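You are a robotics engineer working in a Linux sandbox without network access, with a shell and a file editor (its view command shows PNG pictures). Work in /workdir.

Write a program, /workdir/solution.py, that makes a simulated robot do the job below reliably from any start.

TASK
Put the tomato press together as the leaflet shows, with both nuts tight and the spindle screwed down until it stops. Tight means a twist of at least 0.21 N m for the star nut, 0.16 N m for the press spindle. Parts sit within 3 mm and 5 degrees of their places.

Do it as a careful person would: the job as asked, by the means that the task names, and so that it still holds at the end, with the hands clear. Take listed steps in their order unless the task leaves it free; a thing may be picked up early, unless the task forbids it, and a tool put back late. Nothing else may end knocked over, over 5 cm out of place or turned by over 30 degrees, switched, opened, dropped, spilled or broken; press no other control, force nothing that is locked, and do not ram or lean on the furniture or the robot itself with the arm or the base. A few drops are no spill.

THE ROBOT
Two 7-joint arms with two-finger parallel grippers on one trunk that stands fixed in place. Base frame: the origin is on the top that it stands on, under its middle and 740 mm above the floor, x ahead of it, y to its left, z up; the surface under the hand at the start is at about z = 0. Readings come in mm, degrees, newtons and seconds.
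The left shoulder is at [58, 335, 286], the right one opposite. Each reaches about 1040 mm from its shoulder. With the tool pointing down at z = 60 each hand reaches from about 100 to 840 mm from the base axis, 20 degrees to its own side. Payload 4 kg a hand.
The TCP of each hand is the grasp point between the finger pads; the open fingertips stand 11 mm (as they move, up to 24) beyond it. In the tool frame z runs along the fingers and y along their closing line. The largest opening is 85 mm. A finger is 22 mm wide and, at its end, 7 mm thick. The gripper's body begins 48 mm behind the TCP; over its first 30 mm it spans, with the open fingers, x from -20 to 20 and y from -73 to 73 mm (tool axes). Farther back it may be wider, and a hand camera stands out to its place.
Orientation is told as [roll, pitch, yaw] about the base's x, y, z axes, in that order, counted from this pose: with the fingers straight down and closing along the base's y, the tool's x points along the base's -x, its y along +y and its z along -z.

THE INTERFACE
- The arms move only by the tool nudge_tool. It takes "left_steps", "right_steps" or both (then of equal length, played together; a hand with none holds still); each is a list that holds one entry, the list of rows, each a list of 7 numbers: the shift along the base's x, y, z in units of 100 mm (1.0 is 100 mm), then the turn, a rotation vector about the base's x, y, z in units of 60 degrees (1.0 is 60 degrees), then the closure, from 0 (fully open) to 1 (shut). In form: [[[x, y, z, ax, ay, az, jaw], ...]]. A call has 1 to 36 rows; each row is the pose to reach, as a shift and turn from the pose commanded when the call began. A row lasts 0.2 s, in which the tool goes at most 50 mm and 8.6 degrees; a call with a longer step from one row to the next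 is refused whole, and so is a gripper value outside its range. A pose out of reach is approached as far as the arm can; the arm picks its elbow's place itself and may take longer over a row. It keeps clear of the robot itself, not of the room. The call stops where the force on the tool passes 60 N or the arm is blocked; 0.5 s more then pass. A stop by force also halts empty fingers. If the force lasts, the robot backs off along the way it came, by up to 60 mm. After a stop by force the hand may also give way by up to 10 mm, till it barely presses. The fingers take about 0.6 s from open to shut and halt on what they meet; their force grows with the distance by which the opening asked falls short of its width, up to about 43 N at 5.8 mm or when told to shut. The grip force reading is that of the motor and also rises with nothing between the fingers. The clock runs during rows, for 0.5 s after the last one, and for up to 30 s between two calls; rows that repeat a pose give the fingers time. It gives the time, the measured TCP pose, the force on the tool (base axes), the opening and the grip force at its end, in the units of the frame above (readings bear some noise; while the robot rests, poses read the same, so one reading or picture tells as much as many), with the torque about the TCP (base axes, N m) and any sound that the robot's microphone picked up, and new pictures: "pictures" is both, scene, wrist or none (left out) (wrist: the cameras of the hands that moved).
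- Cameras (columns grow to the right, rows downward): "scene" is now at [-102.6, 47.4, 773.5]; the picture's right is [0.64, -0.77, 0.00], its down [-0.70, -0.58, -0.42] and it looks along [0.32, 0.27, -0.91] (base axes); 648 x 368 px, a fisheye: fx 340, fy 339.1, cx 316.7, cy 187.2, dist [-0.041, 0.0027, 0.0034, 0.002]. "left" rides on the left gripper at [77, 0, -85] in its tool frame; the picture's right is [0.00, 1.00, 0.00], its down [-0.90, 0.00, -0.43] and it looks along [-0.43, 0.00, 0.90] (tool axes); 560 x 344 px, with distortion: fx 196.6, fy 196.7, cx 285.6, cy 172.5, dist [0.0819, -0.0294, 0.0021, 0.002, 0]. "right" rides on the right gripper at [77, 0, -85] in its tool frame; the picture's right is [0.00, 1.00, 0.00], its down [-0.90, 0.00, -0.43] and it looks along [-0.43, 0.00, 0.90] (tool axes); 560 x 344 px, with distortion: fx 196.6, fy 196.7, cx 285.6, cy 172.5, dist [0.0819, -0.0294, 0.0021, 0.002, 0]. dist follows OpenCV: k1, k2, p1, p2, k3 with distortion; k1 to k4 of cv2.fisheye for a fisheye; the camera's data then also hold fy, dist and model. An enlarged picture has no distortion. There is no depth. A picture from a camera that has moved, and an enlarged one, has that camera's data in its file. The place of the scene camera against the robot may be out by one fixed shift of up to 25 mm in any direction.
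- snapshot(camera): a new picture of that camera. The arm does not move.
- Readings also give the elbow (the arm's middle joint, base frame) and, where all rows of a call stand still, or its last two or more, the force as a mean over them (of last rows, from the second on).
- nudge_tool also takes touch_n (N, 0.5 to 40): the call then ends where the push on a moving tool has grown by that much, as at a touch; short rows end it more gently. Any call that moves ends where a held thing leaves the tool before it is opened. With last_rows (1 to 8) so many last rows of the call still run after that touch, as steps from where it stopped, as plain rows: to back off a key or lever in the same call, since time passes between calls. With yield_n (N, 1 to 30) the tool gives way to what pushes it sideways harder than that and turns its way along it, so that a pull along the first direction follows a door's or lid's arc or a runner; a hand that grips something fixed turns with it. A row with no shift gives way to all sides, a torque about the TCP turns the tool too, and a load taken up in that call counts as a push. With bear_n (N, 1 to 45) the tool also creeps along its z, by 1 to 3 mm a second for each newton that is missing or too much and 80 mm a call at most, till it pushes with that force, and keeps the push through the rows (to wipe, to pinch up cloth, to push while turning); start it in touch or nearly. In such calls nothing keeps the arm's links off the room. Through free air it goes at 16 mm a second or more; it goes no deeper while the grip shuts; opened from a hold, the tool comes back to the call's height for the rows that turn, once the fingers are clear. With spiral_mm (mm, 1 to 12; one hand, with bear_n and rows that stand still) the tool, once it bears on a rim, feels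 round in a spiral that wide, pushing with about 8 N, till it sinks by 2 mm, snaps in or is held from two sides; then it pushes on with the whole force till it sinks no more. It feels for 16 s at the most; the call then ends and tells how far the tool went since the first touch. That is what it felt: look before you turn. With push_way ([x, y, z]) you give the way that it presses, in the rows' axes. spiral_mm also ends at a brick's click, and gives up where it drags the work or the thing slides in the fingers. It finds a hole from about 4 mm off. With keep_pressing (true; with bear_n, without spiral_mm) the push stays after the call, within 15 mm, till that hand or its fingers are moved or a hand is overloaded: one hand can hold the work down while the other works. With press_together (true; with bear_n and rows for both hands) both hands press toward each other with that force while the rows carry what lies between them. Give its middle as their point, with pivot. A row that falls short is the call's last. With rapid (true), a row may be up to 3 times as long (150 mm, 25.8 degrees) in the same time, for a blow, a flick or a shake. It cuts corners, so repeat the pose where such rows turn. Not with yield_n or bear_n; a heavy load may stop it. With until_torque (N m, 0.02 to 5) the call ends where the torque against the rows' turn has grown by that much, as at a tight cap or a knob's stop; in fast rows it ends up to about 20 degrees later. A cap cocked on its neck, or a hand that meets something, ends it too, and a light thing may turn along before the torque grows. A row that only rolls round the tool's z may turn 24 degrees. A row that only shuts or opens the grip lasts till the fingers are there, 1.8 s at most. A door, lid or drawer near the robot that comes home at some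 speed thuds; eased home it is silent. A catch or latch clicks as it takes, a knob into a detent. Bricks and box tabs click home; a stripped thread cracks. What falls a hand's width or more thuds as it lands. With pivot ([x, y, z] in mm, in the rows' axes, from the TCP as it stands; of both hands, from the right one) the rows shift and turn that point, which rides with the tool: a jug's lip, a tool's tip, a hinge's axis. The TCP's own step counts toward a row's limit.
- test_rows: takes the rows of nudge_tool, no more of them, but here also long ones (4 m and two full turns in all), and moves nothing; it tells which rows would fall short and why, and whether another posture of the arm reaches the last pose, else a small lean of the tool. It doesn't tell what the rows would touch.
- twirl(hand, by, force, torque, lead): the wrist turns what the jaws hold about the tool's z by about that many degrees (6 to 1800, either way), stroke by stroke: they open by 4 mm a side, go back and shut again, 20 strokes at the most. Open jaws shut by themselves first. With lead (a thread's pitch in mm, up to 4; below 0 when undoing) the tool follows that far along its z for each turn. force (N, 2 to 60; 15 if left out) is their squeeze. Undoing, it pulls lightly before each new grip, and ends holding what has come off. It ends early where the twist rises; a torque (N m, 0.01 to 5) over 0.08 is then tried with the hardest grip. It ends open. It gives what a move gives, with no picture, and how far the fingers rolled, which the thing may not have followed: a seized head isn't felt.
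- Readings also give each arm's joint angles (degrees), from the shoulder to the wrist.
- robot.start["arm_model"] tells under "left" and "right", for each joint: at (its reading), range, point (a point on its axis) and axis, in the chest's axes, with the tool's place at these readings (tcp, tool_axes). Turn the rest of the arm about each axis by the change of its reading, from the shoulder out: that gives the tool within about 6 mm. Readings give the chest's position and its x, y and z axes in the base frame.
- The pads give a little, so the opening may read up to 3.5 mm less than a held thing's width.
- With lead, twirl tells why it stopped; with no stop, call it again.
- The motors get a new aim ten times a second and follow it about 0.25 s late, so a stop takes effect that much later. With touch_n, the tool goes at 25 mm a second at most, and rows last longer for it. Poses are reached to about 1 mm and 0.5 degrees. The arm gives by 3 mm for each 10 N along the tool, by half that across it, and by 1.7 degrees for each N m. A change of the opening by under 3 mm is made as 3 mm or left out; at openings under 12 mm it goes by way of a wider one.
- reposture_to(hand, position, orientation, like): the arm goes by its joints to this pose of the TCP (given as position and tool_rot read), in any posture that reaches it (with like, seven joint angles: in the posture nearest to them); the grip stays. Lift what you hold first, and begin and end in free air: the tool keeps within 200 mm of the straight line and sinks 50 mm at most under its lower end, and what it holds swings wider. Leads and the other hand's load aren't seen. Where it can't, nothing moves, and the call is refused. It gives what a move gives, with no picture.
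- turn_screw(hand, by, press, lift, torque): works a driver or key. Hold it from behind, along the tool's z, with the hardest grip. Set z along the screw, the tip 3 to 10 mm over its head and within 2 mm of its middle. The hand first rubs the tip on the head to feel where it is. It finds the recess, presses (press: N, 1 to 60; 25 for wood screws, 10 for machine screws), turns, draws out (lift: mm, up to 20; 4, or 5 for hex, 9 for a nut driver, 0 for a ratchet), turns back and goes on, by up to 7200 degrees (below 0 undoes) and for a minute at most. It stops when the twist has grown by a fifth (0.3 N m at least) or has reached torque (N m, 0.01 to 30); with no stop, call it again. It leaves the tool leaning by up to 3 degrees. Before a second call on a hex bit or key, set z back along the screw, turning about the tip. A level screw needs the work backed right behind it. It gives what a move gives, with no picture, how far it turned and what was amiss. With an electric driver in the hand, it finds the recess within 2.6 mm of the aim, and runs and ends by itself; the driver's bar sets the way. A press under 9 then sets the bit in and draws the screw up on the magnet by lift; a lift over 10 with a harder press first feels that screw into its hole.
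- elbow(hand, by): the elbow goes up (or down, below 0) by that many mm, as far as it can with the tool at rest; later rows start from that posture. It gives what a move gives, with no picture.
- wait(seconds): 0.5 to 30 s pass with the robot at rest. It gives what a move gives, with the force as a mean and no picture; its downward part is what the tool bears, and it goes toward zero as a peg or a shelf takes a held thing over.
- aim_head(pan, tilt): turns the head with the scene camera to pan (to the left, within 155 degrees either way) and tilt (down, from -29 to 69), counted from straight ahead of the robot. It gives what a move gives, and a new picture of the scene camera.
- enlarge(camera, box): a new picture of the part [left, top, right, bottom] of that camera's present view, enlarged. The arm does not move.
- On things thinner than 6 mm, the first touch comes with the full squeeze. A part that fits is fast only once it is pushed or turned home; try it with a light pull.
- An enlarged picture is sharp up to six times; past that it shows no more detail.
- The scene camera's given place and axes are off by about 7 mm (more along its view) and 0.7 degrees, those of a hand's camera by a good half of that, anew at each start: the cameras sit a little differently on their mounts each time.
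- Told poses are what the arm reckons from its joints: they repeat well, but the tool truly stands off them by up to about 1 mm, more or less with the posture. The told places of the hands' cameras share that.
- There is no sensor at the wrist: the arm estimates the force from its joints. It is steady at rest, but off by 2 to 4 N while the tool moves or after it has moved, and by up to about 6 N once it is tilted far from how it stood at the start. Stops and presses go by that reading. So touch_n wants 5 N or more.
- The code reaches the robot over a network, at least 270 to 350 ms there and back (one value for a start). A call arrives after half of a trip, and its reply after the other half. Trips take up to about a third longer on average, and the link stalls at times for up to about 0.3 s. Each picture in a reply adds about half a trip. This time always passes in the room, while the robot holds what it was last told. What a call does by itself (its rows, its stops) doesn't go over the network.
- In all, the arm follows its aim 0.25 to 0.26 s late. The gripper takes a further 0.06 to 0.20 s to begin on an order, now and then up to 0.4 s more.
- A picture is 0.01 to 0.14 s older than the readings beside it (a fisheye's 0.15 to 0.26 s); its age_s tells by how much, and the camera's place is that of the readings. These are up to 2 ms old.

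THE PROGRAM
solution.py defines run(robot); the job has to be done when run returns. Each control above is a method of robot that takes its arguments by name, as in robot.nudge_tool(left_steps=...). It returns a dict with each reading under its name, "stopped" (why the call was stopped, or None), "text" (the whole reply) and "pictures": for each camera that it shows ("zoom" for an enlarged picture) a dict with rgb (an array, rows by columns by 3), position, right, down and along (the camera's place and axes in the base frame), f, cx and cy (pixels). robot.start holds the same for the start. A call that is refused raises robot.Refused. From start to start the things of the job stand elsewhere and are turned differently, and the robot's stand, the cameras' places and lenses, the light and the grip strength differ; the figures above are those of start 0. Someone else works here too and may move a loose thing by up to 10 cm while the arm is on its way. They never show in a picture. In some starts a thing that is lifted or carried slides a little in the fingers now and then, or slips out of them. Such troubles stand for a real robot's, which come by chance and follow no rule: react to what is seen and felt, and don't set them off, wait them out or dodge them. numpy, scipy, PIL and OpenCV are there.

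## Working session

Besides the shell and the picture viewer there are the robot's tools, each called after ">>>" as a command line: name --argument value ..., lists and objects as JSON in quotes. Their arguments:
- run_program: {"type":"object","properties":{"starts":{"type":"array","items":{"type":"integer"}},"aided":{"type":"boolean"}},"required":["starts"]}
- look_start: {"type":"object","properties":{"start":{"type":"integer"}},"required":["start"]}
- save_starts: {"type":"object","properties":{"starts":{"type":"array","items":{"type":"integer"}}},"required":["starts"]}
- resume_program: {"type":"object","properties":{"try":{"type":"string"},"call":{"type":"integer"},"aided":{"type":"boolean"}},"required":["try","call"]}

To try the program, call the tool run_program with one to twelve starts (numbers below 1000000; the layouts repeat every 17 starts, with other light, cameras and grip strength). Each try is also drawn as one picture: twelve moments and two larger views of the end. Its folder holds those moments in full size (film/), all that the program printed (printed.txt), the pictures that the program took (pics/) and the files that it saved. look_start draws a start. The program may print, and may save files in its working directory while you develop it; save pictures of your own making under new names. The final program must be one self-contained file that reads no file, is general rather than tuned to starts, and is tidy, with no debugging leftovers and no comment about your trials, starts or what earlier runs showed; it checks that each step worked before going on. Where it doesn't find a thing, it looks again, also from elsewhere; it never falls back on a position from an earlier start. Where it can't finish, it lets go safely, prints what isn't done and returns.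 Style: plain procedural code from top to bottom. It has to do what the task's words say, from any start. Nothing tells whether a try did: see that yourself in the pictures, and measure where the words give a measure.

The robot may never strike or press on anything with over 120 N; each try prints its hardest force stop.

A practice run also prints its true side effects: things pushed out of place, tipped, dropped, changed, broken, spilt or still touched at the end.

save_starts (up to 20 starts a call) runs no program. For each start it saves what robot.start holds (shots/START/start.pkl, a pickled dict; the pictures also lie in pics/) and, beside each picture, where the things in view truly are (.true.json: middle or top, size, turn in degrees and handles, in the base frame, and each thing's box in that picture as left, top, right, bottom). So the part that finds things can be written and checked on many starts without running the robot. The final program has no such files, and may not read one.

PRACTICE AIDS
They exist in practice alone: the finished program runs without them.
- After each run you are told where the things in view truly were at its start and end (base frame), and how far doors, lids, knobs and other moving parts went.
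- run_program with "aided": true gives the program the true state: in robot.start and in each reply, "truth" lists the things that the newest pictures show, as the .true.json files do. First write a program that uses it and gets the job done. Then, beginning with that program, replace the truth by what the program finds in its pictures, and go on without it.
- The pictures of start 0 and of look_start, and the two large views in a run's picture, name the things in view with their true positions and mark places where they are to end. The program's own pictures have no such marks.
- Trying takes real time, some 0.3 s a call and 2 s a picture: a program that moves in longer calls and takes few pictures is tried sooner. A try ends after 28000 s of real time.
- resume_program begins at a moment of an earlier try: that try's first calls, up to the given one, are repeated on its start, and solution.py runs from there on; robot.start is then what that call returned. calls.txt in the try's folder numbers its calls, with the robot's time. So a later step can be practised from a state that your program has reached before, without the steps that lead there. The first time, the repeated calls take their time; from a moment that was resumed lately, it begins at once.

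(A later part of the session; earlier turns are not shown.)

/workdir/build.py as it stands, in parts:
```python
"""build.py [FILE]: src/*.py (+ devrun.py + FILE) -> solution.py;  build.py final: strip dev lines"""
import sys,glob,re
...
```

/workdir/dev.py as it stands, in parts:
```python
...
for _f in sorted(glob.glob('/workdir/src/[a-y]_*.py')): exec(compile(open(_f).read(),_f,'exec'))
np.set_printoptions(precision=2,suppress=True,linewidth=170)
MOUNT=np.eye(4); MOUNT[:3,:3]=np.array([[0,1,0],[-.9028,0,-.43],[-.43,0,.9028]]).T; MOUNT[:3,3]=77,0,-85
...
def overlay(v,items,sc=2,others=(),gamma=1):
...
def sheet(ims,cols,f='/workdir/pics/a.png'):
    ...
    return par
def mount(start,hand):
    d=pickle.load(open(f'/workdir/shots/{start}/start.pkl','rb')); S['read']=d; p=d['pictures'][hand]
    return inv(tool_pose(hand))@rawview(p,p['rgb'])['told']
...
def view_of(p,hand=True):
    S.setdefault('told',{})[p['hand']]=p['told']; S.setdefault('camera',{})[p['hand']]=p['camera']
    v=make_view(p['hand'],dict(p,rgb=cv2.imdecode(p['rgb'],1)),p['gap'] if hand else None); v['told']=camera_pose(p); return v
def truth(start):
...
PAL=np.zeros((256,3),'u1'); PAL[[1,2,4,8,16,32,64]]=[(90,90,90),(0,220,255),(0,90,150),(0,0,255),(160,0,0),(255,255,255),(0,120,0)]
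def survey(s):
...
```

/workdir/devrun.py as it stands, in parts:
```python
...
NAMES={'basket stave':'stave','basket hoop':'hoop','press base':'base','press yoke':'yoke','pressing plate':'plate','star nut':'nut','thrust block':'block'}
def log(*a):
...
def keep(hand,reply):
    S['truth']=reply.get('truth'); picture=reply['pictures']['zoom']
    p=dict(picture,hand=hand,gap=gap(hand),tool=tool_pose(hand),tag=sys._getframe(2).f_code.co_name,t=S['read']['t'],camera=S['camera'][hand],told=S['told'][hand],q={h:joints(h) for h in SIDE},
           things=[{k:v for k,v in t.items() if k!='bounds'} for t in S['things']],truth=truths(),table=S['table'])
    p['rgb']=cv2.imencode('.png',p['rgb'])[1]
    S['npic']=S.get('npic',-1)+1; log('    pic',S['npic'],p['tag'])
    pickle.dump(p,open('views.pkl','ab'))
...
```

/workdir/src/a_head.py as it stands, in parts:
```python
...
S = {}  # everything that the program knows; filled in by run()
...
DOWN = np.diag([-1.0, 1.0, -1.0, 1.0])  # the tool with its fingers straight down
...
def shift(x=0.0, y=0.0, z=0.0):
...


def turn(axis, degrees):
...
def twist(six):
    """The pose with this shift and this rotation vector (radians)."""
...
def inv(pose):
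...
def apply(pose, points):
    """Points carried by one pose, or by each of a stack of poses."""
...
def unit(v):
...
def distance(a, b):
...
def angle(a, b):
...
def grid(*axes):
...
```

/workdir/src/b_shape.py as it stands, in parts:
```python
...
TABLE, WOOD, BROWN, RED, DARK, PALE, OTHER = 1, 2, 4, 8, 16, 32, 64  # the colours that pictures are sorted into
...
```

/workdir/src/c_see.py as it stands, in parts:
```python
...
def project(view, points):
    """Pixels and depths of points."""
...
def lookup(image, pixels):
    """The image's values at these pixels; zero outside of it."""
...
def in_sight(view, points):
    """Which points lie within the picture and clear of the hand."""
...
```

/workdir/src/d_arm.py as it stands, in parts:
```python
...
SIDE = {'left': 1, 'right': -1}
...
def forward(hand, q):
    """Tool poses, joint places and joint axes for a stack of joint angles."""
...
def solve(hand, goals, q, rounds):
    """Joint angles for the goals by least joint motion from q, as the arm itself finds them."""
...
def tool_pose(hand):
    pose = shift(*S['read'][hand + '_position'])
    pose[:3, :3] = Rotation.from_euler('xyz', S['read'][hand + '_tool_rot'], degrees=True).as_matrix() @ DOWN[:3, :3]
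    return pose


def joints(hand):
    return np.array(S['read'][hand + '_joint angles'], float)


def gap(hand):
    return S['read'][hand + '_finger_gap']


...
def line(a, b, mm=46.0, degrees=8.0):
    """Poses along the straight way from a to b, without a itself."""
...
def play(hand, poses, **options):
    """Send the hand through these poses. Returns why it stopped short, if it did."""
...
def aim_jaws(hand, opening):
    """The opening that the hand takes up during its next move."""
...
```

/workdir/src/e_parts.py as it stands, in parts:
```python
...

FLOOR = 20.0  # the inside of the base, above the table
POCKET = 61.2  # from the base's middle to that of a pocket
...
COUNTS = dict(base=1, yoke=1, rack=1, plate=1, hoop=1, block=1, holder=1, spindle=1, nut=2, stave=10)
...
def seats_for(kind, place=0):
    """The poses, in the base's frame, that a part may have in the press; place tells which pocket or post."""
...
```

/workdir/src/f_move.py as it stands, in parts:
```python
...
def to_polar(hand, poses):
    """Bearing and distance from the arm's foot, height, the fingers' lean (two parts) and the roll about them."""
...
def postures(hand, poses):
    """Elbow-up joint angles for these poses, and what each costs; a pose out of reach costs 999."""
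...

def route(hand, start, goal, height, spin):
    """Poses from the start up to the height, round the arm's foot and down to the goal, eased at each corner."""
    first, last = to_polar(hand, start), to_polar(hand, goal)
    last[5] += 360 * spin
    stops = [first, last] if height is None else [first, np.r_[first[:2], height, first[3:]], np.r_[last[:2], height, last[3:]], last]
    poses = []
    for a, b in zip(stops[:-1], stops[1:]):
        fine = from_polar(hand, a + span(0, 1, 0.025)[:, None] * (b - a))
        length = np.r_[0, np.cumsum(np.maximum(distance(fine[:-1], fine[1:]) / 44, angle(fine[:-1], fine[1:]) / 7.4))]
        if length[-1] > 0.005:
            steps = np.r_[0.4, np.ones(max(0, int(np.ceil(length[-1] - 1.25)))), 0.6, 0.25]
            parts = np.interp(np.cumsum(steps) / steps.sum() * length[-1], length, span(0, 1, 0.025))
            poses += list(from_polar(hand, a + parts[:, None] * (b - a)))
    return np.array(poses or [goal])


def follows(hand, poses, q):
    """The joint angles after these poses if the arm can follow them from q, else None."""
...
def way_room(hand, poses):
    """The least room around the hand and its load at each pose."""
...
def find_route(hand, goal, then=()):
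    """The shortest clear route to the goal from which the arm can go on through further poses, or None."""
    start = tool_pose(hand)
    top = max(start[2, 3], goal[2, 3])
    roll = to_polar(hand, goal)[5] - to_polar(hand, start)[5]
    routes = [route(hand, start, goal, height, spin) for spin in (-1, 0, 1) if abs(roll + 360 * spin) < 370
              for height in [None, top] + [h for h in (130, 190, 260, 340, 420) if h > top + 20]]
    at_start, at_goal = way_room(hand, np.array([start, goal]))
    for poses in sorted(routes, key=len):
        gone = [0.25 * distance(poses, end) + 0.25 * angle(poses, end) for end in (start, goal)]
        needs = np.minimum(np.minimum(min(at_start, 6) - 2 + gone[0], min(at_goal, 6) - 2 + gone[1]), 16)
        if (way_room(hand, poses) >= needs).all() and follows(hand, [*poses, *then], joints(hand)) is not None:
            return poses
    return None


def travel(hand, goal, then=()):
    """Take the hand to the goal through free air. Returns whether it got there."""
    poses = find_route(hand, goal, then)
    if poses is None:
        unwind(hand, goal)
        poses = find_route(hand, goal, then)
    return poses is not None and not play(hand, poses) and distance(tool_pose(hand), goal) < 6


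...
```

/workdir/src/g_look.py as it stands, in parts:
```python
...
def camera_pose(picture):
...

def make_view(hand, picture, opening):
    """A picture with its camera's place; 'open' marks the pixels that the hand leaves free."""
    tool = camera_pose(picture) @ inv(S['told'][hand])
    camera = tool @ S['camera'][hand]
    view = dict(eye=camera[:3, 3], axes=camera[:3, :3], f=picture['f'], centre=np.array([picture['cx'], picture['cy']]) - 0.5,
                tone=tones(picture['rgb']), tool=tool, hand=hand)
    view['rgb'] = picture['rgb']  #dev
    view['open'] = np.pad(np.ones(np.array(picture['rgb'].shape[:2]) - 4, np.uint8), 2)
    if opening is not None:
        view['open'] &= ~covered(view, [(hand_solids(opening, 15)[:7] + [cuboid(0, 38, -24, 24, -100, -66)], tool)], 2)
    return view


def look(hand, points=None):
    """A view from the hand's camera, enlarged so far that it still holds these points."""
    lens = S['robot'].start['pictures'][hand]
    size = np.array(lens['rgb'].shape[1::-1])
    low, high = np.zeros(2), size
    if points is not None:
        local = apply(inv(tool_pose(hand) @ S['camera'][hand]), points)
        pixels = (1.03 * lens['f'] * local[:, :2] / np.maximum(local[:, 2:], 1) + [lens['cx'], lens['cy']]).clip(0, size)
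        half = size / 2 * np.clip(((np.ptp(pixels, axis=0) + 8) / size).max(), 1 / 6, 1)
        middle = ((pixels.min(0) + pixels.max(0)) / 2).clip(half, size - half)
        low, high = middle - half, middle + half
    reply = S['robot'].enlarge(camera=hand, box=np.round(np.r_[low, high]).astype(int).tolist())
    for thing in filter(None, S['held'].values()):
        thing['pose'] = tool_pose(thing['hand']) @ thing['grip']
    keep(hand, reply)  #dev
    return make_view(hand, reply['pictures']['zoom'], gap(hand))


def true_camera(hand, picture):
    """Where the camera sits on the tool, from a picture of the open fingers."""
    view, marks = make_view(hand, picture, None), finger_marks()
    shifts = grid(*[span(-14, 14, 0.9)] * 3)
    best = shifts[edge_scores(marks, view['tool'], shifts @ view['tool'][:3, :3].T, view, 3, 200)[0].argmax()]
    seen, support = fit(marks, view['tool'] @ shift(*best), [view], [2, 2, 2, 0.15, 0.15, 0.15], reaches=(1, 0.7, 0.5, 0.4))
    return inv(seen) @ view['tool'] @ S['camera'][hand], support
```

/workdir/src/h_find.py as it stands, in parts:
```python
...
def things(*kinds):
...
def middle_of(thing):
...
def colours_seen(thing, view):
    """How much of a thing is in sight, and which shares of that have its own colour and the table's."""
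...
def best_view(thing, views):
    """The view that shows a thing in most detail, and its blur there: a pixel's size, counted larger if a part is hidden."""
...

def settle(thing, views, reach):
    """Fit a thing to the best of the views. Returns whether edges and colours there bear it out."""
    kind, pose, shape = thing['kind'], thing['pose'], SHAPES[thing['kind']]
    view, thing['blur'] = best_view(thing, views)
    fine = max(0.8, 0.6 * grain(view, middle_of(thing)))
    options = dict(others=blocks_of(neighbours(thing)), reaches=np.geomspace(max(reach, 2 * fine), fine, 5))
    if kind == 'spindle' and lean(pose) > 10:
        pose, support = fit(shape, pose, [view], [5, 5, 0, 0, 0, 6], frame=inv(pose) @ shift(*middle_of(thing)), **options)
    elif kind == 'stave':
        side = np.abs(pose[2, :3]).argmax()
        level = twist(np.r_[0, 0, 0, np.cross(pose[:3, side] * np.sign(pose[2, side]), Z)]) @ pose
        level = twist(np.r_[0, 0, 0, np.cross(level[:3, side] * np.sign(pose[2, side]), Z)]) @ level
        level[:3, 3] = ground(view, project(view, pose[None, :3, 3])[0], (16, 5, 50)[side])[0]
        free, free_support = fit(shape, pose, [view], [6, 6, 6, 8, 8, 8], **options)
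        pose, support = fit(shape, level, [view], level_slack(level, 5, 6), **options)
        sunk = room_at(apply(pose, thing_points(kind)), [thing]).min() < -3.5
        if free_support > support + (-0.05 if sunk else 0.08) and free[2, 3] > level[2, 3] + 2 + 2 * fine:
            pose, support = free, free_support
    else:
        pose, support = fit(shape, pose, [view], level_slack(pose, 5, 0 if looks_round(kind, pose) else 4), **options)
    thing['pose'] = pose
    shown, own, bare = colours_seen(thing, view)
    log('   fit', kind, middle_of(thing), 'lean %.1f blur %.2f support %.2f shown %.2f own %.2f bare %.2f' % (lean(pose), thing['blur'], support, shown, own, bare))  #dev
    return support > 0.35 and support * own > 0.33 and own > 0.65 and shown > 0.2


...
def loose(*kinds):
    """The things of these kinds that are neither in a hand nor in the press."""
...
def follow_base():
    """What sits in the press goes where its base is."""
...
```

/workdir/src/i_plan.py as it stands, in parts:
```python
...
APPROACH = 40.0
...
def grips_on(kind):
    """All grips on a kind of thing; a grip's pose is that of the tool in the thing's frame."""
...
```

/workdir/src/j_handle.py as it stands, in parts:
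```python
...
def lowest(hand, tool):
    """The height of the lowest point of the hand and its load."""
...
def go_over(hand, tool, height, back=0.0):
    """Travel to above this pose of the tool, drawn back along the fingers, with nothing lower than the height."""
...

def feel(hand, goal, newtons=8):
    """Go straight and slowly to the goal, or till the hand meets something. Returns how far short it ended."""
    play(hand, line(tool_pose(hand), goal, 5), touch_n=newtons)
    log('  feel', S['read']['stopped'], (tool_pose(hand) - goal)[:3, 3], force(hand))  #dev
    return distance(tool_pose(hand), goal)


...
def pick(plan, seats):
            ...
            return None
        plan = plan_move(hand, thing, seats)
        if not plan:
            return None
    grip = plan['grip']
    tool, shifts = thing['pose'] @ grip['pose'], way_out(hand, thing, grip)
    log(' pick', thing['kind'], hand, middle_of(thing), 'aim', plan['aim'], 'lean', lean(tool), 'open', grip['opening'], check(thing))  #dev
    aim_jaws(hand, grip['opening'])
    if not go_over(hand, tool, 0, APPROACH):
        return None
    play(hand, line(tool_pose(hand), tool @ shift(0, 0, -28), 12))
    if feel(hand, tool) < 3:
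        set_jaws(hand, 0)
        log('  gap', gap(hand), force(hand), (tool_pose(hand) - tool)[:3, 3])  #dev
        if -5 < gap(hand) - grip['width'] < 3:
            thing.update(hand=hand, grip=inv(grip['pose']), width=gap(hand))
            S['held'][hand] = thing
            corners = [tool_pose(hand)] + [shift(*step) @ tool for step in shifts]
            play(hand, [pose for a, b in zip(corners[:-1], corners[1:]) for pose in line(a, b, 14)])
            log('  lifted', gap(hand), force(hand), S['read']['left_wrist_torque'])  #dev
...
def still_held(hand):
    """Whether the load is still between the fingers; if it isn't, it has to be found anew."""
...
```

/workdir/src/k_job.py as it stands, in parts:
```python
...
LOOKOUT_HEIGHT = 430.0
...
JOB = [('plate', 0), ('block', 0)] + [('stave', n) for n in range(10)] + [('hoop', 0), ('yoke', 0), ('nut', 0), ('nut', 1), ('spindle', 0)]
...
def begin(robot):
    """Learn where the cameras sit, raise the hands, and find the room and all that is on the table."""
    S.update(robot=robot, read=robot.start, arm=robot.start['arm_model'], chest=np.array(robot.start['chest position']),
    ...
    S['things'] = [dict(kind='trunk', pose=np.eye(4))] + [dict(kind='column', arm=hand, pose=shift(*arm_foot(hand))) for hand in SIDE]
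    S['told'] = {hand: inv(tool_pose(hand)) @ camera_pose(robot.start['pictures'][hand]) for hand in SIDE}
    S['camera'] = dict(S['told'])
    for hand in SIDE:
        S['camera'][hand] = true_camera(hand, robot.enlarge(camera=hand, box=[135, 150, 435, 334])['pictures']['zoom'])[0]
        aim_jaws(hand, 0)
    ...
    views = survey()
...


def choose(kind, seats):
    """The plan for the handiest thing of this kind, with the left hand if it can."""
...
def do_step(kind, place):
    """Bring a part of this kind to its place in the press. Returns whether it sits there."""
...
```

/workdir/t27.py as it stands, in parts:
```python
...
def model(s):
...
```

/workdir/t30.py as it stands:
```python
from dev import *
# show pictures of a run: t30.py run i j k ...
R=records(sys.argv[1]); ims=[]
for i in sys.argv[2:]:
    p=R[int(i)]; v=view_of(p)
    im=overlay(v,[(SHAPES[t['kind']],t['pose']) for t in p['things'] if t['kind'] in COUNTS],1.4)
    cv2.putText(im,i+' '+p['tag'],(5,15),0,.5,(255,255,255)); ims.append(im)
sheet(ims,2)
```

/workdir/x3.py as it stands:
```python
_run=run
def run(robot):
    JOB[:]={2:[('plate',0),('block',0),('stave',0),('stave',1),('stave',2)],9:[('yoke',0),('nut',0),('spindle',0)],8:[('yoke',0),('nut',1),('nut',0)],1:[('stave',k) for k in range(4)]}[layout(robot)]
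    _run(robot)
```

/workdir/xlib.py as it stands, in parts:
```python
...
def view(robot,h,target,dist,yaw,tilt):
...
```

```bash
cd /workdir
python3 - <<'E'
s=open('src/g_look.py').read()
s=s.replace('''def make_view(hand, picture, opening):
    """A picture with its camera's place; 'open' marks the pixels that the hand leaves free."""
    tool = camera_pose(picture) @ inv(S['told'][hand])
''','''def make_view(hand, tool, picture, opening):
    """A picture with its camera's place; 'open' marks the pixels that the hand leaves free."""
''')
s=s.replace("make_view(hand, reply['pictures']['zoom'], gap(hand))","make_view(hand, tool_pose(hand), reply['pictures']['zoom'], gap(hand))")
s=s.replace("make_view(hand, picture, None)","make_view(hand, tool_pose(hand), picture, None)")
open('src/g_look.py','w').write(s)
s=open('src/k_job.py').read()
s=s.replace("""    S['told'] = {hand: inv(tool_pose(hand)) @ camera_pose(robot.start['pictures'][hand]) for hand in SIDE}
    S['camera'] = dict(S['told'])
""","""    S['camera'] = {hand: inv(tool_pose(hand)) @ camera_pose(robot.start['pictures'][hand]) for hand in SIDE}
""")
open('src/k_job.py','w').write(s)
s=open('devrun.py').read()
s=s.replace(",told=S['told'][hand]",",keys=[k for k in reply]")
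open('devrun.py','w').write(s)
s=open('dev.py').read()
s=s.replace("S.setdefault('told',{})[p['hand']]=p['told']; ","").replace("v=make_view(p['hand'],dict(","v=make_view(p['hand'],p['tool'],dict(")
open('dev.py','w').write(s)
s=open('src/e_parts.py').read()
s=s.replace("FLOOR = 20.0","FLOOR = 18.0")
open('src/e_parts.py','w').write(s)
s=open('src/h_find.py').read()
s=s.replace('''def settle(thing, views, reach):''','''def spout_first(pose, views):
    """This pose of the base or its opposite: the one that shows less bare table where the spout should be."""
    poses, spout = [pose, pose @ turn(Z, 180)], grid([-6, 0, 6], [-100, -104, -108], [26])
    bare = [sum(np.sum(lookup((view['colour'] == TABLE) * view['open'], project(view, apply(each, spout))[0])) for view in views) for each in poses]
    return poses[int(bare[0] > bare[1] + 2)]


def settle(thing, views, reach):''')
s=s.replace('''    thing['pose'] = pose
    shown, own, bare = colours_seen(thing, view)
    log('   fit\'''','''    thing['pose'] = spout_first(pose, views) if kind == 'base' else pose
    shown, own, bare = colours_seen(thing, view)
    log('   fit\'''')
open('src/h_find.py','w').write(s)
E
(python3 t24.py 0 1 2 3 4 5 6 7 8 > /tmp/o1 2>&1 &  python3 t24.py 9 10 11 12 13 14 15 16 > /tmp/o2 2>&1; wait; cat /tmp/o1 /tmp/o2)
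```

```text
0 [ -94. 1200.] 0.1 2 {'yoke': 0} ['stave@[315, 952, 10]:[0, -6, 8]', 'yoke@[197, 1166, 32]:none']
1 [554. 965.] -45.0 1 {} ['stave@[716, 390, 14]:[7, 0, -9]']
2 [482. 961.] -45.3 1 {} []
3 [541. 904.] -44.4 1 {} []
4 [410. 890.] -45.1 1 {} ['stave@[419, 399, 30]:[2, -1, -12]']
5 [ -86. 1119.] -0.3 2 {} []
6 [ -95. 1069.] 0.1 2 {} ['base@[274, 492, 56]:[0, -22, 0]']
7 [545. 965.] -44.8 1 {} []
8 [ -90. 1073.] 0.0 2 {'stave': 9} ['stave@[310, 771, 5]:[6, -21, 0]', 'stave@[317, 740, 15]:[-1, 10, -10]']
9 [ -94. 1166.] -0.0 2 {} ['stave@[131, 969, 5]:[-3, -11, 13]', 'stave@[111, 873, 5]:[-2, -5, 12]']
10 [ -92. 1173.] 0.1 2 {} []
11 [ -94. 1069.] -0.0 2 {} ['stave@[421, 824, 10]:[0, -7, 8]']
12 [ -95. 1168.] 0.2 2 {'nut': 1} ['nut@[52, 445, 11]:[71, 134, 0]']
13 [ -91. 1213.] -0.0 2 {} ['base@[100, 606, 56]:[-4, -26, 0]', 'stave@[203, 1143, 5]:[-1, -11, 0]', 'stave@[53, 858, 5]:[2, -11, 15]']
14 [ -89. 1163.] -0.2 2 {'nut': 1} []
15 [483. 962.] -45.4 1 {'holder': 0} []
16 [551. 960.] -45.2 1 {} ['base@[393, 300, 56]:[13, -15, 0]']
```

```bash
cd /workdir; cat > t32.py <<'E'
from dev import *
ims=[]
for s in (6,13,16,1):
    V=survey(s); t=[t for t in truth(s) if t['name']=='press base'][0]
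    pose=shift(*t['centre'][:2],0)@turn(Z,t['yaw'])@shift(0,10.5,0)
    spout = grid([-6, 0, 6], [-100, -104, -108], [26])
    for each in (pose,pose@turn(Z,180)):
        print(s,[(int(np.sum(lookup((v['colour'] == TABLE) * v['open'], project(v, apply(each, spout))[0]))),int(np.sum(lookup((v['colour'] == RED) * v['open'], project(v, apply(each, spout))[0])))) for v in V])
    v=best_view(dict(kind='base',pose=pose),V)[0]; c=project(v,pose[None,:3,3])[0][0].astype(int)
    sl=np.s_[max(c[1]-70,0):c[1]+70,max(c[0]-70,0):c[0]+70]
    ims+=[cv2.resize(x[sl],None,fx=2.5,fy=2.5) for x in (v['rgb'][...,::-1],PAL[v['colour']])]
sheet(ims,4)
E
python3 t32.py
```

```text
6 [(0, 0), (0, 0), (0, 9), (0, 0), (0, 9), (0, 5), (0, 6)]
6 [(0, 9), (0, 0), (0, 0), (0, 0), (0, 0), (0, 2), (0, 6)]
13 [(0, 0), (0, 0), (0, 0), (0, 9), (0, 7), (0, 6), (0, 0), (0, 0)]
13 [(0, 9), (0, 9), (0, 0), (0, 0), (0, 0), (0, 0), (0, 0), (0, 5)]
16 [(1, 5), (1, 5), (0, 0), (0, 0), (0, 0), (0, 0), (0, 9), (0, 9)]
16 [(0, 4), (0, 0), (0, 0), (0, 0), (0, 0), (0, 0), (0, 0), (0, 0)]
1 [(6, 1), (0, 0), (0, 0), (0, 0), (0, 0), (0, 7), (0, 6)]
1 [(1, 3), (0, 1), (0, 0), (3, 0), (2, 0), (0, 0), (1, 0)]
```

View /workdir/pics/a.png

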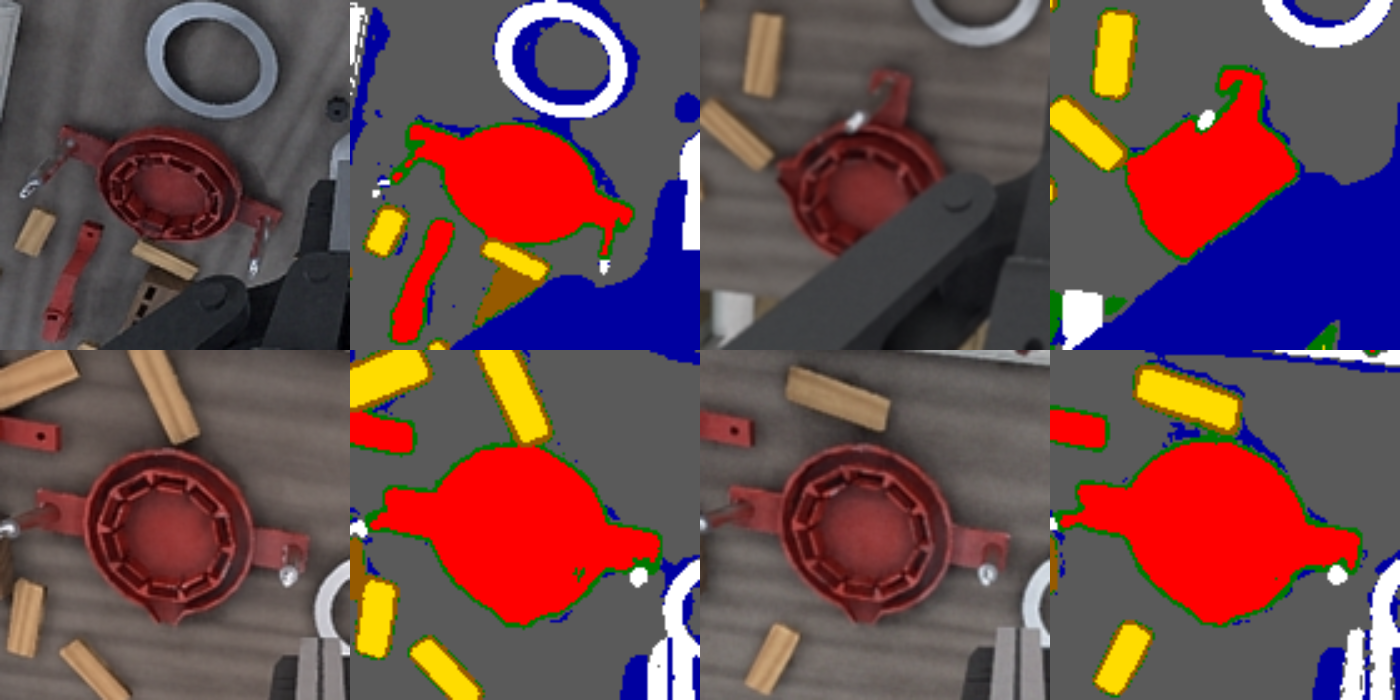

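```bash
cd /workdir; python3 - <<'E'
s=open('src/h_find.py').read()
a=s.index('def spout_first'); b=s.index('def settle(')
s=s[:a]+'''def spout_first(pose, views):
    """This pose of the base or its opposite: the one that shows more red at the spout, seen from well above."""
    poses, red = np.array([pose, pose @ turn(Z, 180)]), np.zeros(2)
    spouts = apply(poses, grid([-5, 0, 5], [-100, -104, -108], [27]))
    for view in views:
        if in_sight(view, spouts).all():
            red += lookup(np.uint8(view['colour'] == RED), project(view, spouts)[0]).sum(1) * unit(view['eye'] - pose[:3, 3])[2] ** 12
    return poses[int(red[1] > red[0] + 1)]


'''+s[b:]
open('src/h_find.py','w').write(s)
E
rm -f /tmp/model*.pkl
(python3 t27.py 0 1 2 3 4 5 6 7 8 > /tmp/o1 2>&1 &  python3 t27.py 9 10 11 12 13 14 15 16 > /tmp/o2 2>&1; wait; cat /tmp/o1 /tmp/o2)
cat > mock.py <<'E'
"""Kinematic mock of the robot with perfect sight: runs the real planning code offline."""
from t27 import *
import dev, copy
G=vars(dev)
class Refused(Exception): pass
M=dict(verbose=False)
def publish():
    r=dict(S['read'],stopped=None,text='twist',t=M['t'])
    for h in SIDE:
        T=forward(h,M['q'][h][None])[0][0]
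        r[h+'_position']=T[:3,3].tolist(); r[h+'_tool_rot']=Rotation.from_matrix(T[:3,:3]@DOWN[:3,:3]).as_euler('xyz',degrees=True).tolist()
        r[h+'_joint angles']=M['q'][h].tolist(); r[h+'_finger_gap']=M['gap'][h]
    return r
class Robot:
    Refused=Refused
    def nudge_tool(self,**k):
        h='left' if 'left_steps' in k else 'right'; rows=np.array(k[h+'_steps'][0]); T0=tool_pose(h); last=T0
        for row in rows:
            T=twist(np.r_[0,0,0,np.radians(row[3:6]*60)])@T0; T[:3,3]=T0[:3,3]+100*row[:3]
            if 'touch_n' in k and M.get('stop') is not None and T[2,3]<M['stop']: T[2,3]=M['stop']
            q,miss,pl=solve(h,T,M['q'][h][None],6); M['q'][h]=q[0]
            if miss[0]>2: M['notes'].append('short%.0f'%miss[0])
            M['t']+=max(.2,distance(last,T)/25) if 'touch_n' in k else .2; last=T
        M['t']+=.85
        want=85*(1-rows[-1,6]); T=forward(h,M['q'][h][None])[0][0]
        if want<M['gap'][h]:
            held=S['held'][h]; w=M['gap'][h] if held else 0
            if not held and want==0 and len(rows)==2:
                for th in loose(*COUNTS):
                    for g in grips_on(th['kind']):
                        P=th['pose']@g['pose']
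                        if distance(P,T)<2 and angle(P,T)<2: w=g['width']
            want=max(want,w)
        M['gap'][h]=want
        return publish()
    def reposture_to(self,hand,position,orientation,like):
        M['notes'].append('repost'); M['t']+=1+np.abs(M['q'][hand]-like).max()/20; M['q'][hand]=np.array(like); return publish()
    def twirl(self,**k):
        M['t']+=40; return publish()
def mock_look(hand,points=None):
    M['t']+=.5
    for th in filter(None,S['held'].values()): th['pose']=tool_pose(th['hand'])@th['grip']
def mlog(*a):
    if M['verbose']: print('%.0f'%M['t'],*[np.round(x,1) if isinstance(x,(float,np.ndarray)) else x for x in a])
def complete(s):
    """replace the seen parts by the truth where the survey missed or misplaced them"""
    for t in truth(s):
        k=NAMES.get(t['name'])
        if k in ('yoke','nut') and len(things(k))<COUNTS[k] and all(np.linalg.norm(middle_of(x)-t['centre'])>20 for x in things(k)):
            S['things'].append(dict(kind=k,blur=1,pose=shift(*t['centre'][:2],0)@turn(Z,t['yaw'])))
def start(s,verbose=False):
    model(s); complete(s); M.update(t=40.,notes=[],verbose=verbose,gap=dict(left=0.,right=0.),q={h:joints(h) for h in SIDE})
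    S.update(robot=Robot(),jaw=dict(left=1.,right=1.))
    G.update(look=mock_look,notice=lambda *a,**k:None,check_load=lambda h:(mock_look(h),still_held(h))[1],locate_press=lambda h:(mock_look(h),True)[1],log=mlog,check=lambda t:'')
    S['read']=publish()
    for h in ('right','left'):
        play(h,line(tool_pose(h),shift(0,0,LOOKOUT_HEIGHT-tool_pose(h)[2,3])@tool_pose(h)))
    survey_()
    M['t']=40.
survey_=G['job_survey']
E
python3 - <<'E'
s=open('/workdir/dev.py').read()
s=s.replace("np.set_printoptions(","job_survey=survey\nnp.set_printoptions(",1)
open('/workdir/dev.py','w').write(s)
E
cat > t33.py <<'E'
from mock import *
s=int(sys.argv[1]); start(s,True); kind=sys.argv[2]; seats=seats_for(kind,0)
plan=choose(kind,seats); hand='left'; tool=plan['thing']['pose']@plan['grip']['pose']; aim_jaws(hand,plan['grip']['opening'])
near=tool@shift(0,0,-40); high=shift(0,0,128-lowest(hand,near))@near
print(to_polar(hand,tool_pose(hand)),to_polar(hand,high),postures(hand,np.array([high,near,tool])))
st=tool_pose(hand); print(way_room(hand,np.array([st,high])))
for h in (None,430):
    P=route(hand,st,high,h,0); print(way_room(hand,P).round(),follows(hand,P,joints(hand)),follows(hand,[*P,*line(high,near),*line(near,tool)],joints(hand)))
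E
python3 t33.py 2 plate; python3 t33.py 9 yoke
```

```text
0 [ -94. 1200.] 0.1 2 {'yoke': 0} ['stave@[315, 952, 10]:[0, -6, 8]', 'yoke@[197, 1166, 32]:none']
1 [554. 965.] -45.0 1 {} ['stave@[716, 390, 14]:[7, 0, -9]']
2 [482. 961.] -45.3 1 {} []
3 [541. 904.] -44.4 1 {} []
4 [410. 890.] -45.1 1 {} ['stave@[419, 399, 30]:[2, -1, -12]']
5 [ -86. 1119.] -0.3 2 {} []
6 [ -95. 1069.] 0.1 2 {} ['base@[274, 492, 56]:[0, -22, 0]']
7 [545. 965.] -44.8 1 {} []
8 [ -90. 1073.] 0.0 2 {'stave': 9} ['stave@[310, 771, 5]:[6, -21, 0]', 'stave@[317, 740, 15]:[-1, 10, -10]']
9 [ -94. 1166.] -0.0 2 {} ['stave@[131, 969, 5]:[-3, -11, 13]', 'stave@[111, 873, 5]:[-2, -5, 12]']
10 [ -92. 1173.] 0.1 2 {} []
11 [ -94. 1069.] -0.0 2 {} ['stave@[421, 824, 10]:[0, -7, 8]']
12 [ -95. 1168.] 0.2 2 {'nut': 1} ['nut@[52, 445, 11]:[71, 134, 0]']
13 [ -91. 1213.] -0.0 2 {} ['base@[100, 606, 56]:[-4, -26, 0]', 'stave@[203, 1143, 5]:[-1, -11, 0]', 'stave@[53, 858, 5]:[2, -11, 15]']
14 [ -89. 1163.] -0.2 2 {'nut': 1} []
15 [483. 962.] -45.4 1 {'holder': 0} []
16 [551. 960.] -45.2 1 {} []
[-62. 300. 430.  -0.   5.  -0.] [-145.11  255.35  154.79    1.7    19.93   -4.89] (array([[146.33,  20.94,  -0.02, 116.98,   1.42,  62.05,   2.75],
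       [146.48,  29.43,   0.17, 121.19,   1.55,  49.35,   2.47],
       [146.46,  34.02,   0.34, 125.13,   1.73,  40.82,   2.35]]), array([0.07, 0.21, 0.34]))
[18. 18.]
[ 18.  18.  18.  18.  -8. -26. -26. -26. -17.   7.  18.  18.  18.  18.] None None
[ 18.  18.  18.  18.  -7. -23. -27. -27. -23. -15.  18.  18.  18.  18.  18.  18.  18.  18.  18.  18.  18.  18.  18.] None None
[-62. 300. 430.  -0.   5.  -0.] [  54.12  734.18  154.52   13.53   -6.47 -115.56] (array([[-47.28,  67.44,   6.53,  21.3 ,   7.98,  86.  , 110.76],
       [-46.91,  68.31,   6.63,  28.79,   8.05,  77.82, 109.18],
       [-47.63,  70.96,   6.75,  29.89,   7.92,  73.97, 109.14]]), array([0.36, 0.11, 0.07]))
[18. 18.]
[ 18.  18.  18.  18.  18.  18.  18.  18.  18.  18.  18.  18.  15. -10.  -7. -13. -19. -22. -22. -22. -30. -32. -26. -16.  -9.   7.  18.  18.  18.] None None
[18. 18. 18. 18. 18. 18. 18. 18. 18. 18. 18. 18. 18. 18. 18. 18. 18. 18. 18. 18. 18. 18. 18. 18. 18. 18. 18. 18. 18. 18. 18. 18. 18. 18. 18. 18. 18.] None None
```

```bash
cd /workdir; python3 - <<'E'
s=open('src/f_move.py').read()
a=s.index('def route('); b=s.index('    poses = []\n    for a, b in zip(stops')
s=s[:a]+'''def route(hand, start, goal, height, reach, spin):
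    """Poses from the start up to the height and in to the reach, round the arm's foot and down to the goal, eased at each corner."""
    ends = to_polar(hand, start), to_polar(hand, goal) + [0, 0, 0, 0, 0, 360 * spin]
    first, last = ([end] if height is None else
                   [end, np.r_[end[:2], max(end[2], min(height, 160)) if end[1] > reach else height, end[3:]],
                    np.r_[end[0], min(end[1], reach), height, end[3:]]] for end in ends)
    stops = first + last[::-1]
'''+s[b:]
a=s.index("    routes = [route("); b=s.index("def travel(")
s=s[:a]+'''    heights = [None, top] + [height for height in (130, 190, 260, 340, 420) if height > top + 20]
    at_start, at_goal = way_room(hand, np.array([start, goal]))
    for reach in (999, 480, 300, 185):
        routes = [route(hand, start, goal, height, reach, spin) for spin in (-1, 0, 1) if abs(roll + 360 * spin) < 370
                  for height in heights[reach < 999:]]
        for poses in sorted(routes, key=len):
            gone = [0.25 * distance(poses, end) + 0.25 * angle(poses, end) for end in (start, goal)]
            needs = np.minimum(np.minimum(min(at_start, 6) - 2 + gone[0], min(at_goal, 6) - 2 + gone[1]), 16)
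            if (way_room(hand, poses) >= needs).all() and follows(hand, [*poses, *then], joints(hand)) is not None:
                return poses
    return None


'''+s[b:]
open('src/f_move.py','w').write(s)

s=open('src/j_handle.py').read()
s=s.replace('''    if not go_over(hand, tool, 0, APPROACH):
        return None
    play(hand, line(tool_pose(hand), tool @ shift(0, 0, -28), 12))
    if feel(hand, tool) < 3:''','''    near = tool @ shift(0, 0, -APPROACH)
    if (distance(tool_pose(hand), near) > 6 or angle(tool_pose(hand), near) > 6) and not go_over(hand, tool, 0, APPROACH):
        return None
    if feel(hand, tool, via=tool @ shift(0, 0, 6 - APPROACH)) < 3:''')
s=s.replace('''def feel(hand, goal, newtons=8):
    """Go straight and slowly to the goal, or till the hand meets something. Returns how far short it ended."""
    play(hand, line(tool_pose(hand), goal, 5), touch_n=newtons)''','''def feel(hand, goal, newtons=8, via=None):
    """Go slowly to the goal, or till the hand meets something. Returns how far short it ended."""
    start = tool_pose(hand)
    play(hand, line(start, goal, 5) if via is None else line(start, via, 5, 3) + line(via, goal, 5), touch_n=newtons)''')
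open('src/j_handle.py','w').write(s)
E
cat > t34.py <<'E'
from mock import *
def sim(s,verbose=False):
    start(s,verbose); out=[]; t0=time.time()
    for kind,place in JOB:
        t=M['t']; M['notes']=[]
        if verbose: print('STEP',kind,place)
        M['stop']=None; ok=do_step(kind,place)
        out.append(f"{kind[:2]}{M['t']-t:.0f}"+''.join('/'+n for n in sorted(set(M['notes'])))+('' if ok else 'FAIL'+str([middle_of(t).round().astype(int).tolist() for t in things(kind) if 'seat' not in t])))
        if not ok:
            th=S['held']['left'] or S['held']['right'] or (loose(kind) or [None])[0]; S['held']=dict(left=None,right=None)
            if th: th.update(hand=None,seat=seats_for(kind,place)[0]); S['seated'].append(th); follow_base()
    print(s,'cpu',round(time.time()-t0),'t',round(M['t']),' '.join(out),flush=True)
for s in [int(a) for a in sys.argv[1:]]: sim(s,len(sys.argv)==2)
E
(python3 t34.py 0 1 2 3 4 5 6 7 8 > /tmp/o1 2>&1 &  python3 t34.py 9 10 11 12 13 14 15 16 > /tmp/o2 2>&1; wait; cat /tmp/o1 /tmp/o2)
```

```text
Traceback (most recent call last):
  File "/workdir/t34.py", line 13, in <module>
    for s in [int(a) for a in sys.argv[1:]]: sim(s,len(sys.argv)==2)
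                                             ~~~^^^^^^^^^^^^^^^^^^^^
  File "/workdir/t34.py", line 7, in sim
    M['stop']=None; ok=do_step(kind,place)
                       ~~~~~~~^^^^^^^^^^^^
  File "/workdir/src/k_job.py", line 75, in do_step
    if plan and (set_down(plan) if plan['aim'] else mount(plan, seats)) and not plan['aim']:
                                                    ~~~~~^^^^^^^^^^^^^
  File "/workdir/dev.py", line 68, in mount
    d=pickle.load(open(f'/workdir/shots/{start}/start.pkl','rb')); S['read']=d; p=d['pictures'][hand]
                  ~~~~^^^^^^^^^^^^^^^^^^^^^^^^^^^^^^^^^^^^^^^^^^
OSError: [Errno 36] File name too long: "/workdir/shots/{'hand': 'left', 'thing': {'kind': 'plate', 'pose': array([[ -1.  ,  -0.  ,   0.  ,  -8.49],\n       [  0.  ,  -1.  ,   0.  , 585.6 ],\n       [  0.  ,   0.  ,   1.  ,   0.  ],\n       [  0.  ,   0.  ,   0.  ,   1.  ]]), 'blur': 1.0, 'bounds': (array([[ -1.  ,  -0.  ,   0.  ,  -8.49],\n       [  0.  ,  -1.  ,   0.  , 585.6 ],\n       [  0.  ,   0.  ,   1.  ,   0.  ],\n       [  0.  ,   0.  ,   0.  ,   1.  ]]), array([-58.99, 535.1 ,   0.  ], dtype=float32), array([ 42.01, 636.1 ,  66.  ], dtype=float32), array([[ -1.  ,   0.  ,  -0.  ,  -8.49],\n       [ -0.  ,  -1.  ,  -0.  , 585.6 ],\n       [  0.  ,   0.  ,   1.  ,   0.  ],\n       [  0.  ,   0.  ,   0.  ,   1.  ]], dtype=float32)), 'hand': 'left', 'grip': array([[ 0.47, -0.81, -0.34, 12.07],\n       [-0.87, -0.5 , -0.  , -0.  ],\n       [-0.17,  0.3 , -0.94, 48.89],\n       [ 0.  ,  0.  ,  0.  ,  1.  ]]), 'width': 32}, 'grip': {'pose': array([[ 0.47, -0.87, -0.17,  2.69],\n       [-0.81, -0.5 ,  0.3 , -4.66],\n       [-0.34, -0.  , -0.94, 50.07],\n       [ 0.  ,  0.  ,  0.  ,  1.  ]]), 'width': 32, 'rank': 2, 'cost': np.float64(0.336214070708176), 'opening':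 43}, 'aim': None, 'cost': np.float64(3.0749046971914877)}/start.pkl"
Traceback (most recent call last):
  File "/workdir/t34.py", line 13, in <module>
    for s in [int(a) for a in sys.argv[1:]]: sim(s,len(sys.argv)==2)
                                             ~~~^^^^^^^^^^^^^^^^^^^^
  File "/workdir/t34.py", line 7, in sim
    M['stop']=None; ok=do_step(kind,place)
                       ~~~~~~~^^^^^^^^^^^^
  File "/workdir/src/k_job.py", line 75, in do_step
    if plan and (set_down(plan) if plan['aim'] else mount(plan, seats)) and not plan['aim']:
                                                    ~~~~~^^^^^^^^^^^^^
  File "/workdir/dev.py", line 68, in mount
    d=pickle.load(open(f'/workdir/shots/{start}/start.pkl','rb')); S['read']=d; p=d['pictures'][hand]
                  ~~~~^^^^^^^^^^^^^^^^^^^^^^^^^^^^^^^^^^^^^^^^^^
OSError: [Errno 36] File name too long: "/workdir/shots/{'hand': 'left', 'thing': {'kind': 'plate', 'pose': array([[  1.  ,  -0.  ,  -0.  , 163.75],\n       [  0.  ,   1.  ,  -0.  , 150.65],\n       [  0.  ,   0.  ,   1.  ,   0.  ],\n       [  0.  ,   0.  ,   0.  ,   1.  ]]), 'blur': np.float64(2.483997955842884), 'bounds': (array([[  1.  ,  -0.  ,  -0.  , 163.75],\n       [  0.  ,   1.  ,  -0.  , 150.65],\n       [  0.  ,   0.  ,   1.  ,   0.  ],\n       [  0.  ,   0.  ,   0.  ,   1.  ]]), array([113.25, 100.15,  -0.  ], dtype=float32), array([214.25, 201.15,  66.  ], dtype=float32), array([[   1.  ,    0.  ,    0.  , -163.75],\n       [  -0.  ,    1.  ,    0.  , -150.65],\n       [  -0.  ,   -0.  ,    1.  ,    0.  ],\n       [   0.  ,    0.  ,    0.  ,    1.  ]], dtype=float32)), 'hand': 'left', 'grip': array([[ 0.47, -0.81, -0.34, 12.07],\n       [-0.87, -0.5 , -0.  , -0.  ],\n       [-0.17,  0.3 , -0.94, 48.89],\n       [ 0.  ,  0.  ,  0.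  ,  1.  ]]), 'width': 32}, 'grip': {'pose': array([[ 0.47, -0.87, -0.17,  2.69],\n       [-0.81, -0.5 ,  0.3 , -4.66],\n       [-0.34, -0.  , -0.94, 50.07],\n       [ 0.  ,  0.  ,  0.  ,  1.  ]]), 'width': 32, 'rank': 2, 'cost': np.float64(0.6740879076817821), 'opening': 43}, 'aim': None, 'cost': np.float64(3.7326016271715927)}/start.pkl"
```

```bash
cd /workdir; sed -i 's/^def mount(start,hand)/def told_mount(start,hand)/' dev.py
(python3 t34.py 0 1 2 3 4 5 6 7 8 > /tmp/o1 2>&1 &  python3 t34.py 9 10 11 12 13 14 15 16 > /tmp/o2 2>&1; wait; cat /tmp/o1 /tmp/o2 | cut -c1-600)
```

```text
Traceback (most recent call last):
  File "/workdir/t34.py", line 13, in <module>
    for s in [int(a) for a in sys.argv[1:]]: sim(s,len(sys.argv)==2)
                                             ~~~^^^^^^^^^^^^^^^^^^^^
  File "/workdir/t34.py", line 7, in sim
    M['stop']=None; ok=do_step(kind,place)
                       ~~~~~~~^^^^^^^^^^^^
  File "/workdir/src/k_job.py", line 75, in do_step
    if plan and (set_down(plan) if plan['aim'] else mount(plan, seats)) and not plan['aim']:
                                                    ~~~~~^^^^^^^^^^^^^
  File "/workdir/src/j_handle.py", line 188, in mount
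    pose, support = fit(SHAPES[kind], thing['pose'], [view], [3, 3, 3, 2, 2, 2], blocks_of(neighbours(thing)))
                    ~~~^^^^^^^^^^^^^^^^^^^^^^^^^^^^^^^^^^^^^^^^^^^^^^^^^^^^^^^^^^^^^^^^^^^^^^^^^^^^^^^^^^^^^^^
  File "/workdir/src/c_see.py", line 105, in fit
    index = shown_edges(shape, pose, view, others)
  File "/workdir/src/c_see.py", line 63, in shown_edges
    rays = apply(inv(pose), view['eye'][None])[0] - shape['points']
                            ~~~~^^^^^^^
TypeError: 'NoneType' object is not subscriptable
Traceback (most recent call last):
  File "/workdir/t34.py", line 13, in <module>
    for s in [int(a) for a in sys.argv[1:]]: sim(s,len(sys.argv)==2)
                                             ~~~^^^^^^^^^^^^^^^^^^^^
  File "/workdir/t34.py", line 7, in sim
    M['stop']=None; ok=do_step(kind,place)
                       ~~~~~~~^^^^^^^^^^^^
  File "/workdir/src/k_job.py", line 75, in do_step
    if plan and (set_down(plan) if plan['aim'] else mount(plan, seats)) and not plan['aim']:
                                                    ~~~~~^^^^^^^^^^^^^
  File "/workdir/src/j_handle.py", line 188, in mount
    pose, support = fit(SHAPES[kind], thing['pose'], [view], [3, 3, 3, 2, 2, 2], blocks_of(neighbours(thing)))
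                    ~~~^^^^^^^^^^^^^^^^^^^^^^^^^^^^^^^^^^^^^^^^^^^^^^^^^^^^^^^^^^^^^^^^^^^^^^^^^^^^^^^^^^^^^^^
  File "/workdir/src/c_see.py", line 105, in fit
    index = shown_edges(shape, pose, view, others)
  File "/workdir/src/c_see.py", line 63, in shown_edges
    rays = apply(inv(pose), view['eye'][None])[0] - shape['points']
                            ~~~~^^^^^^^
TypeError: 'NoneType' object is not subscriptable
```

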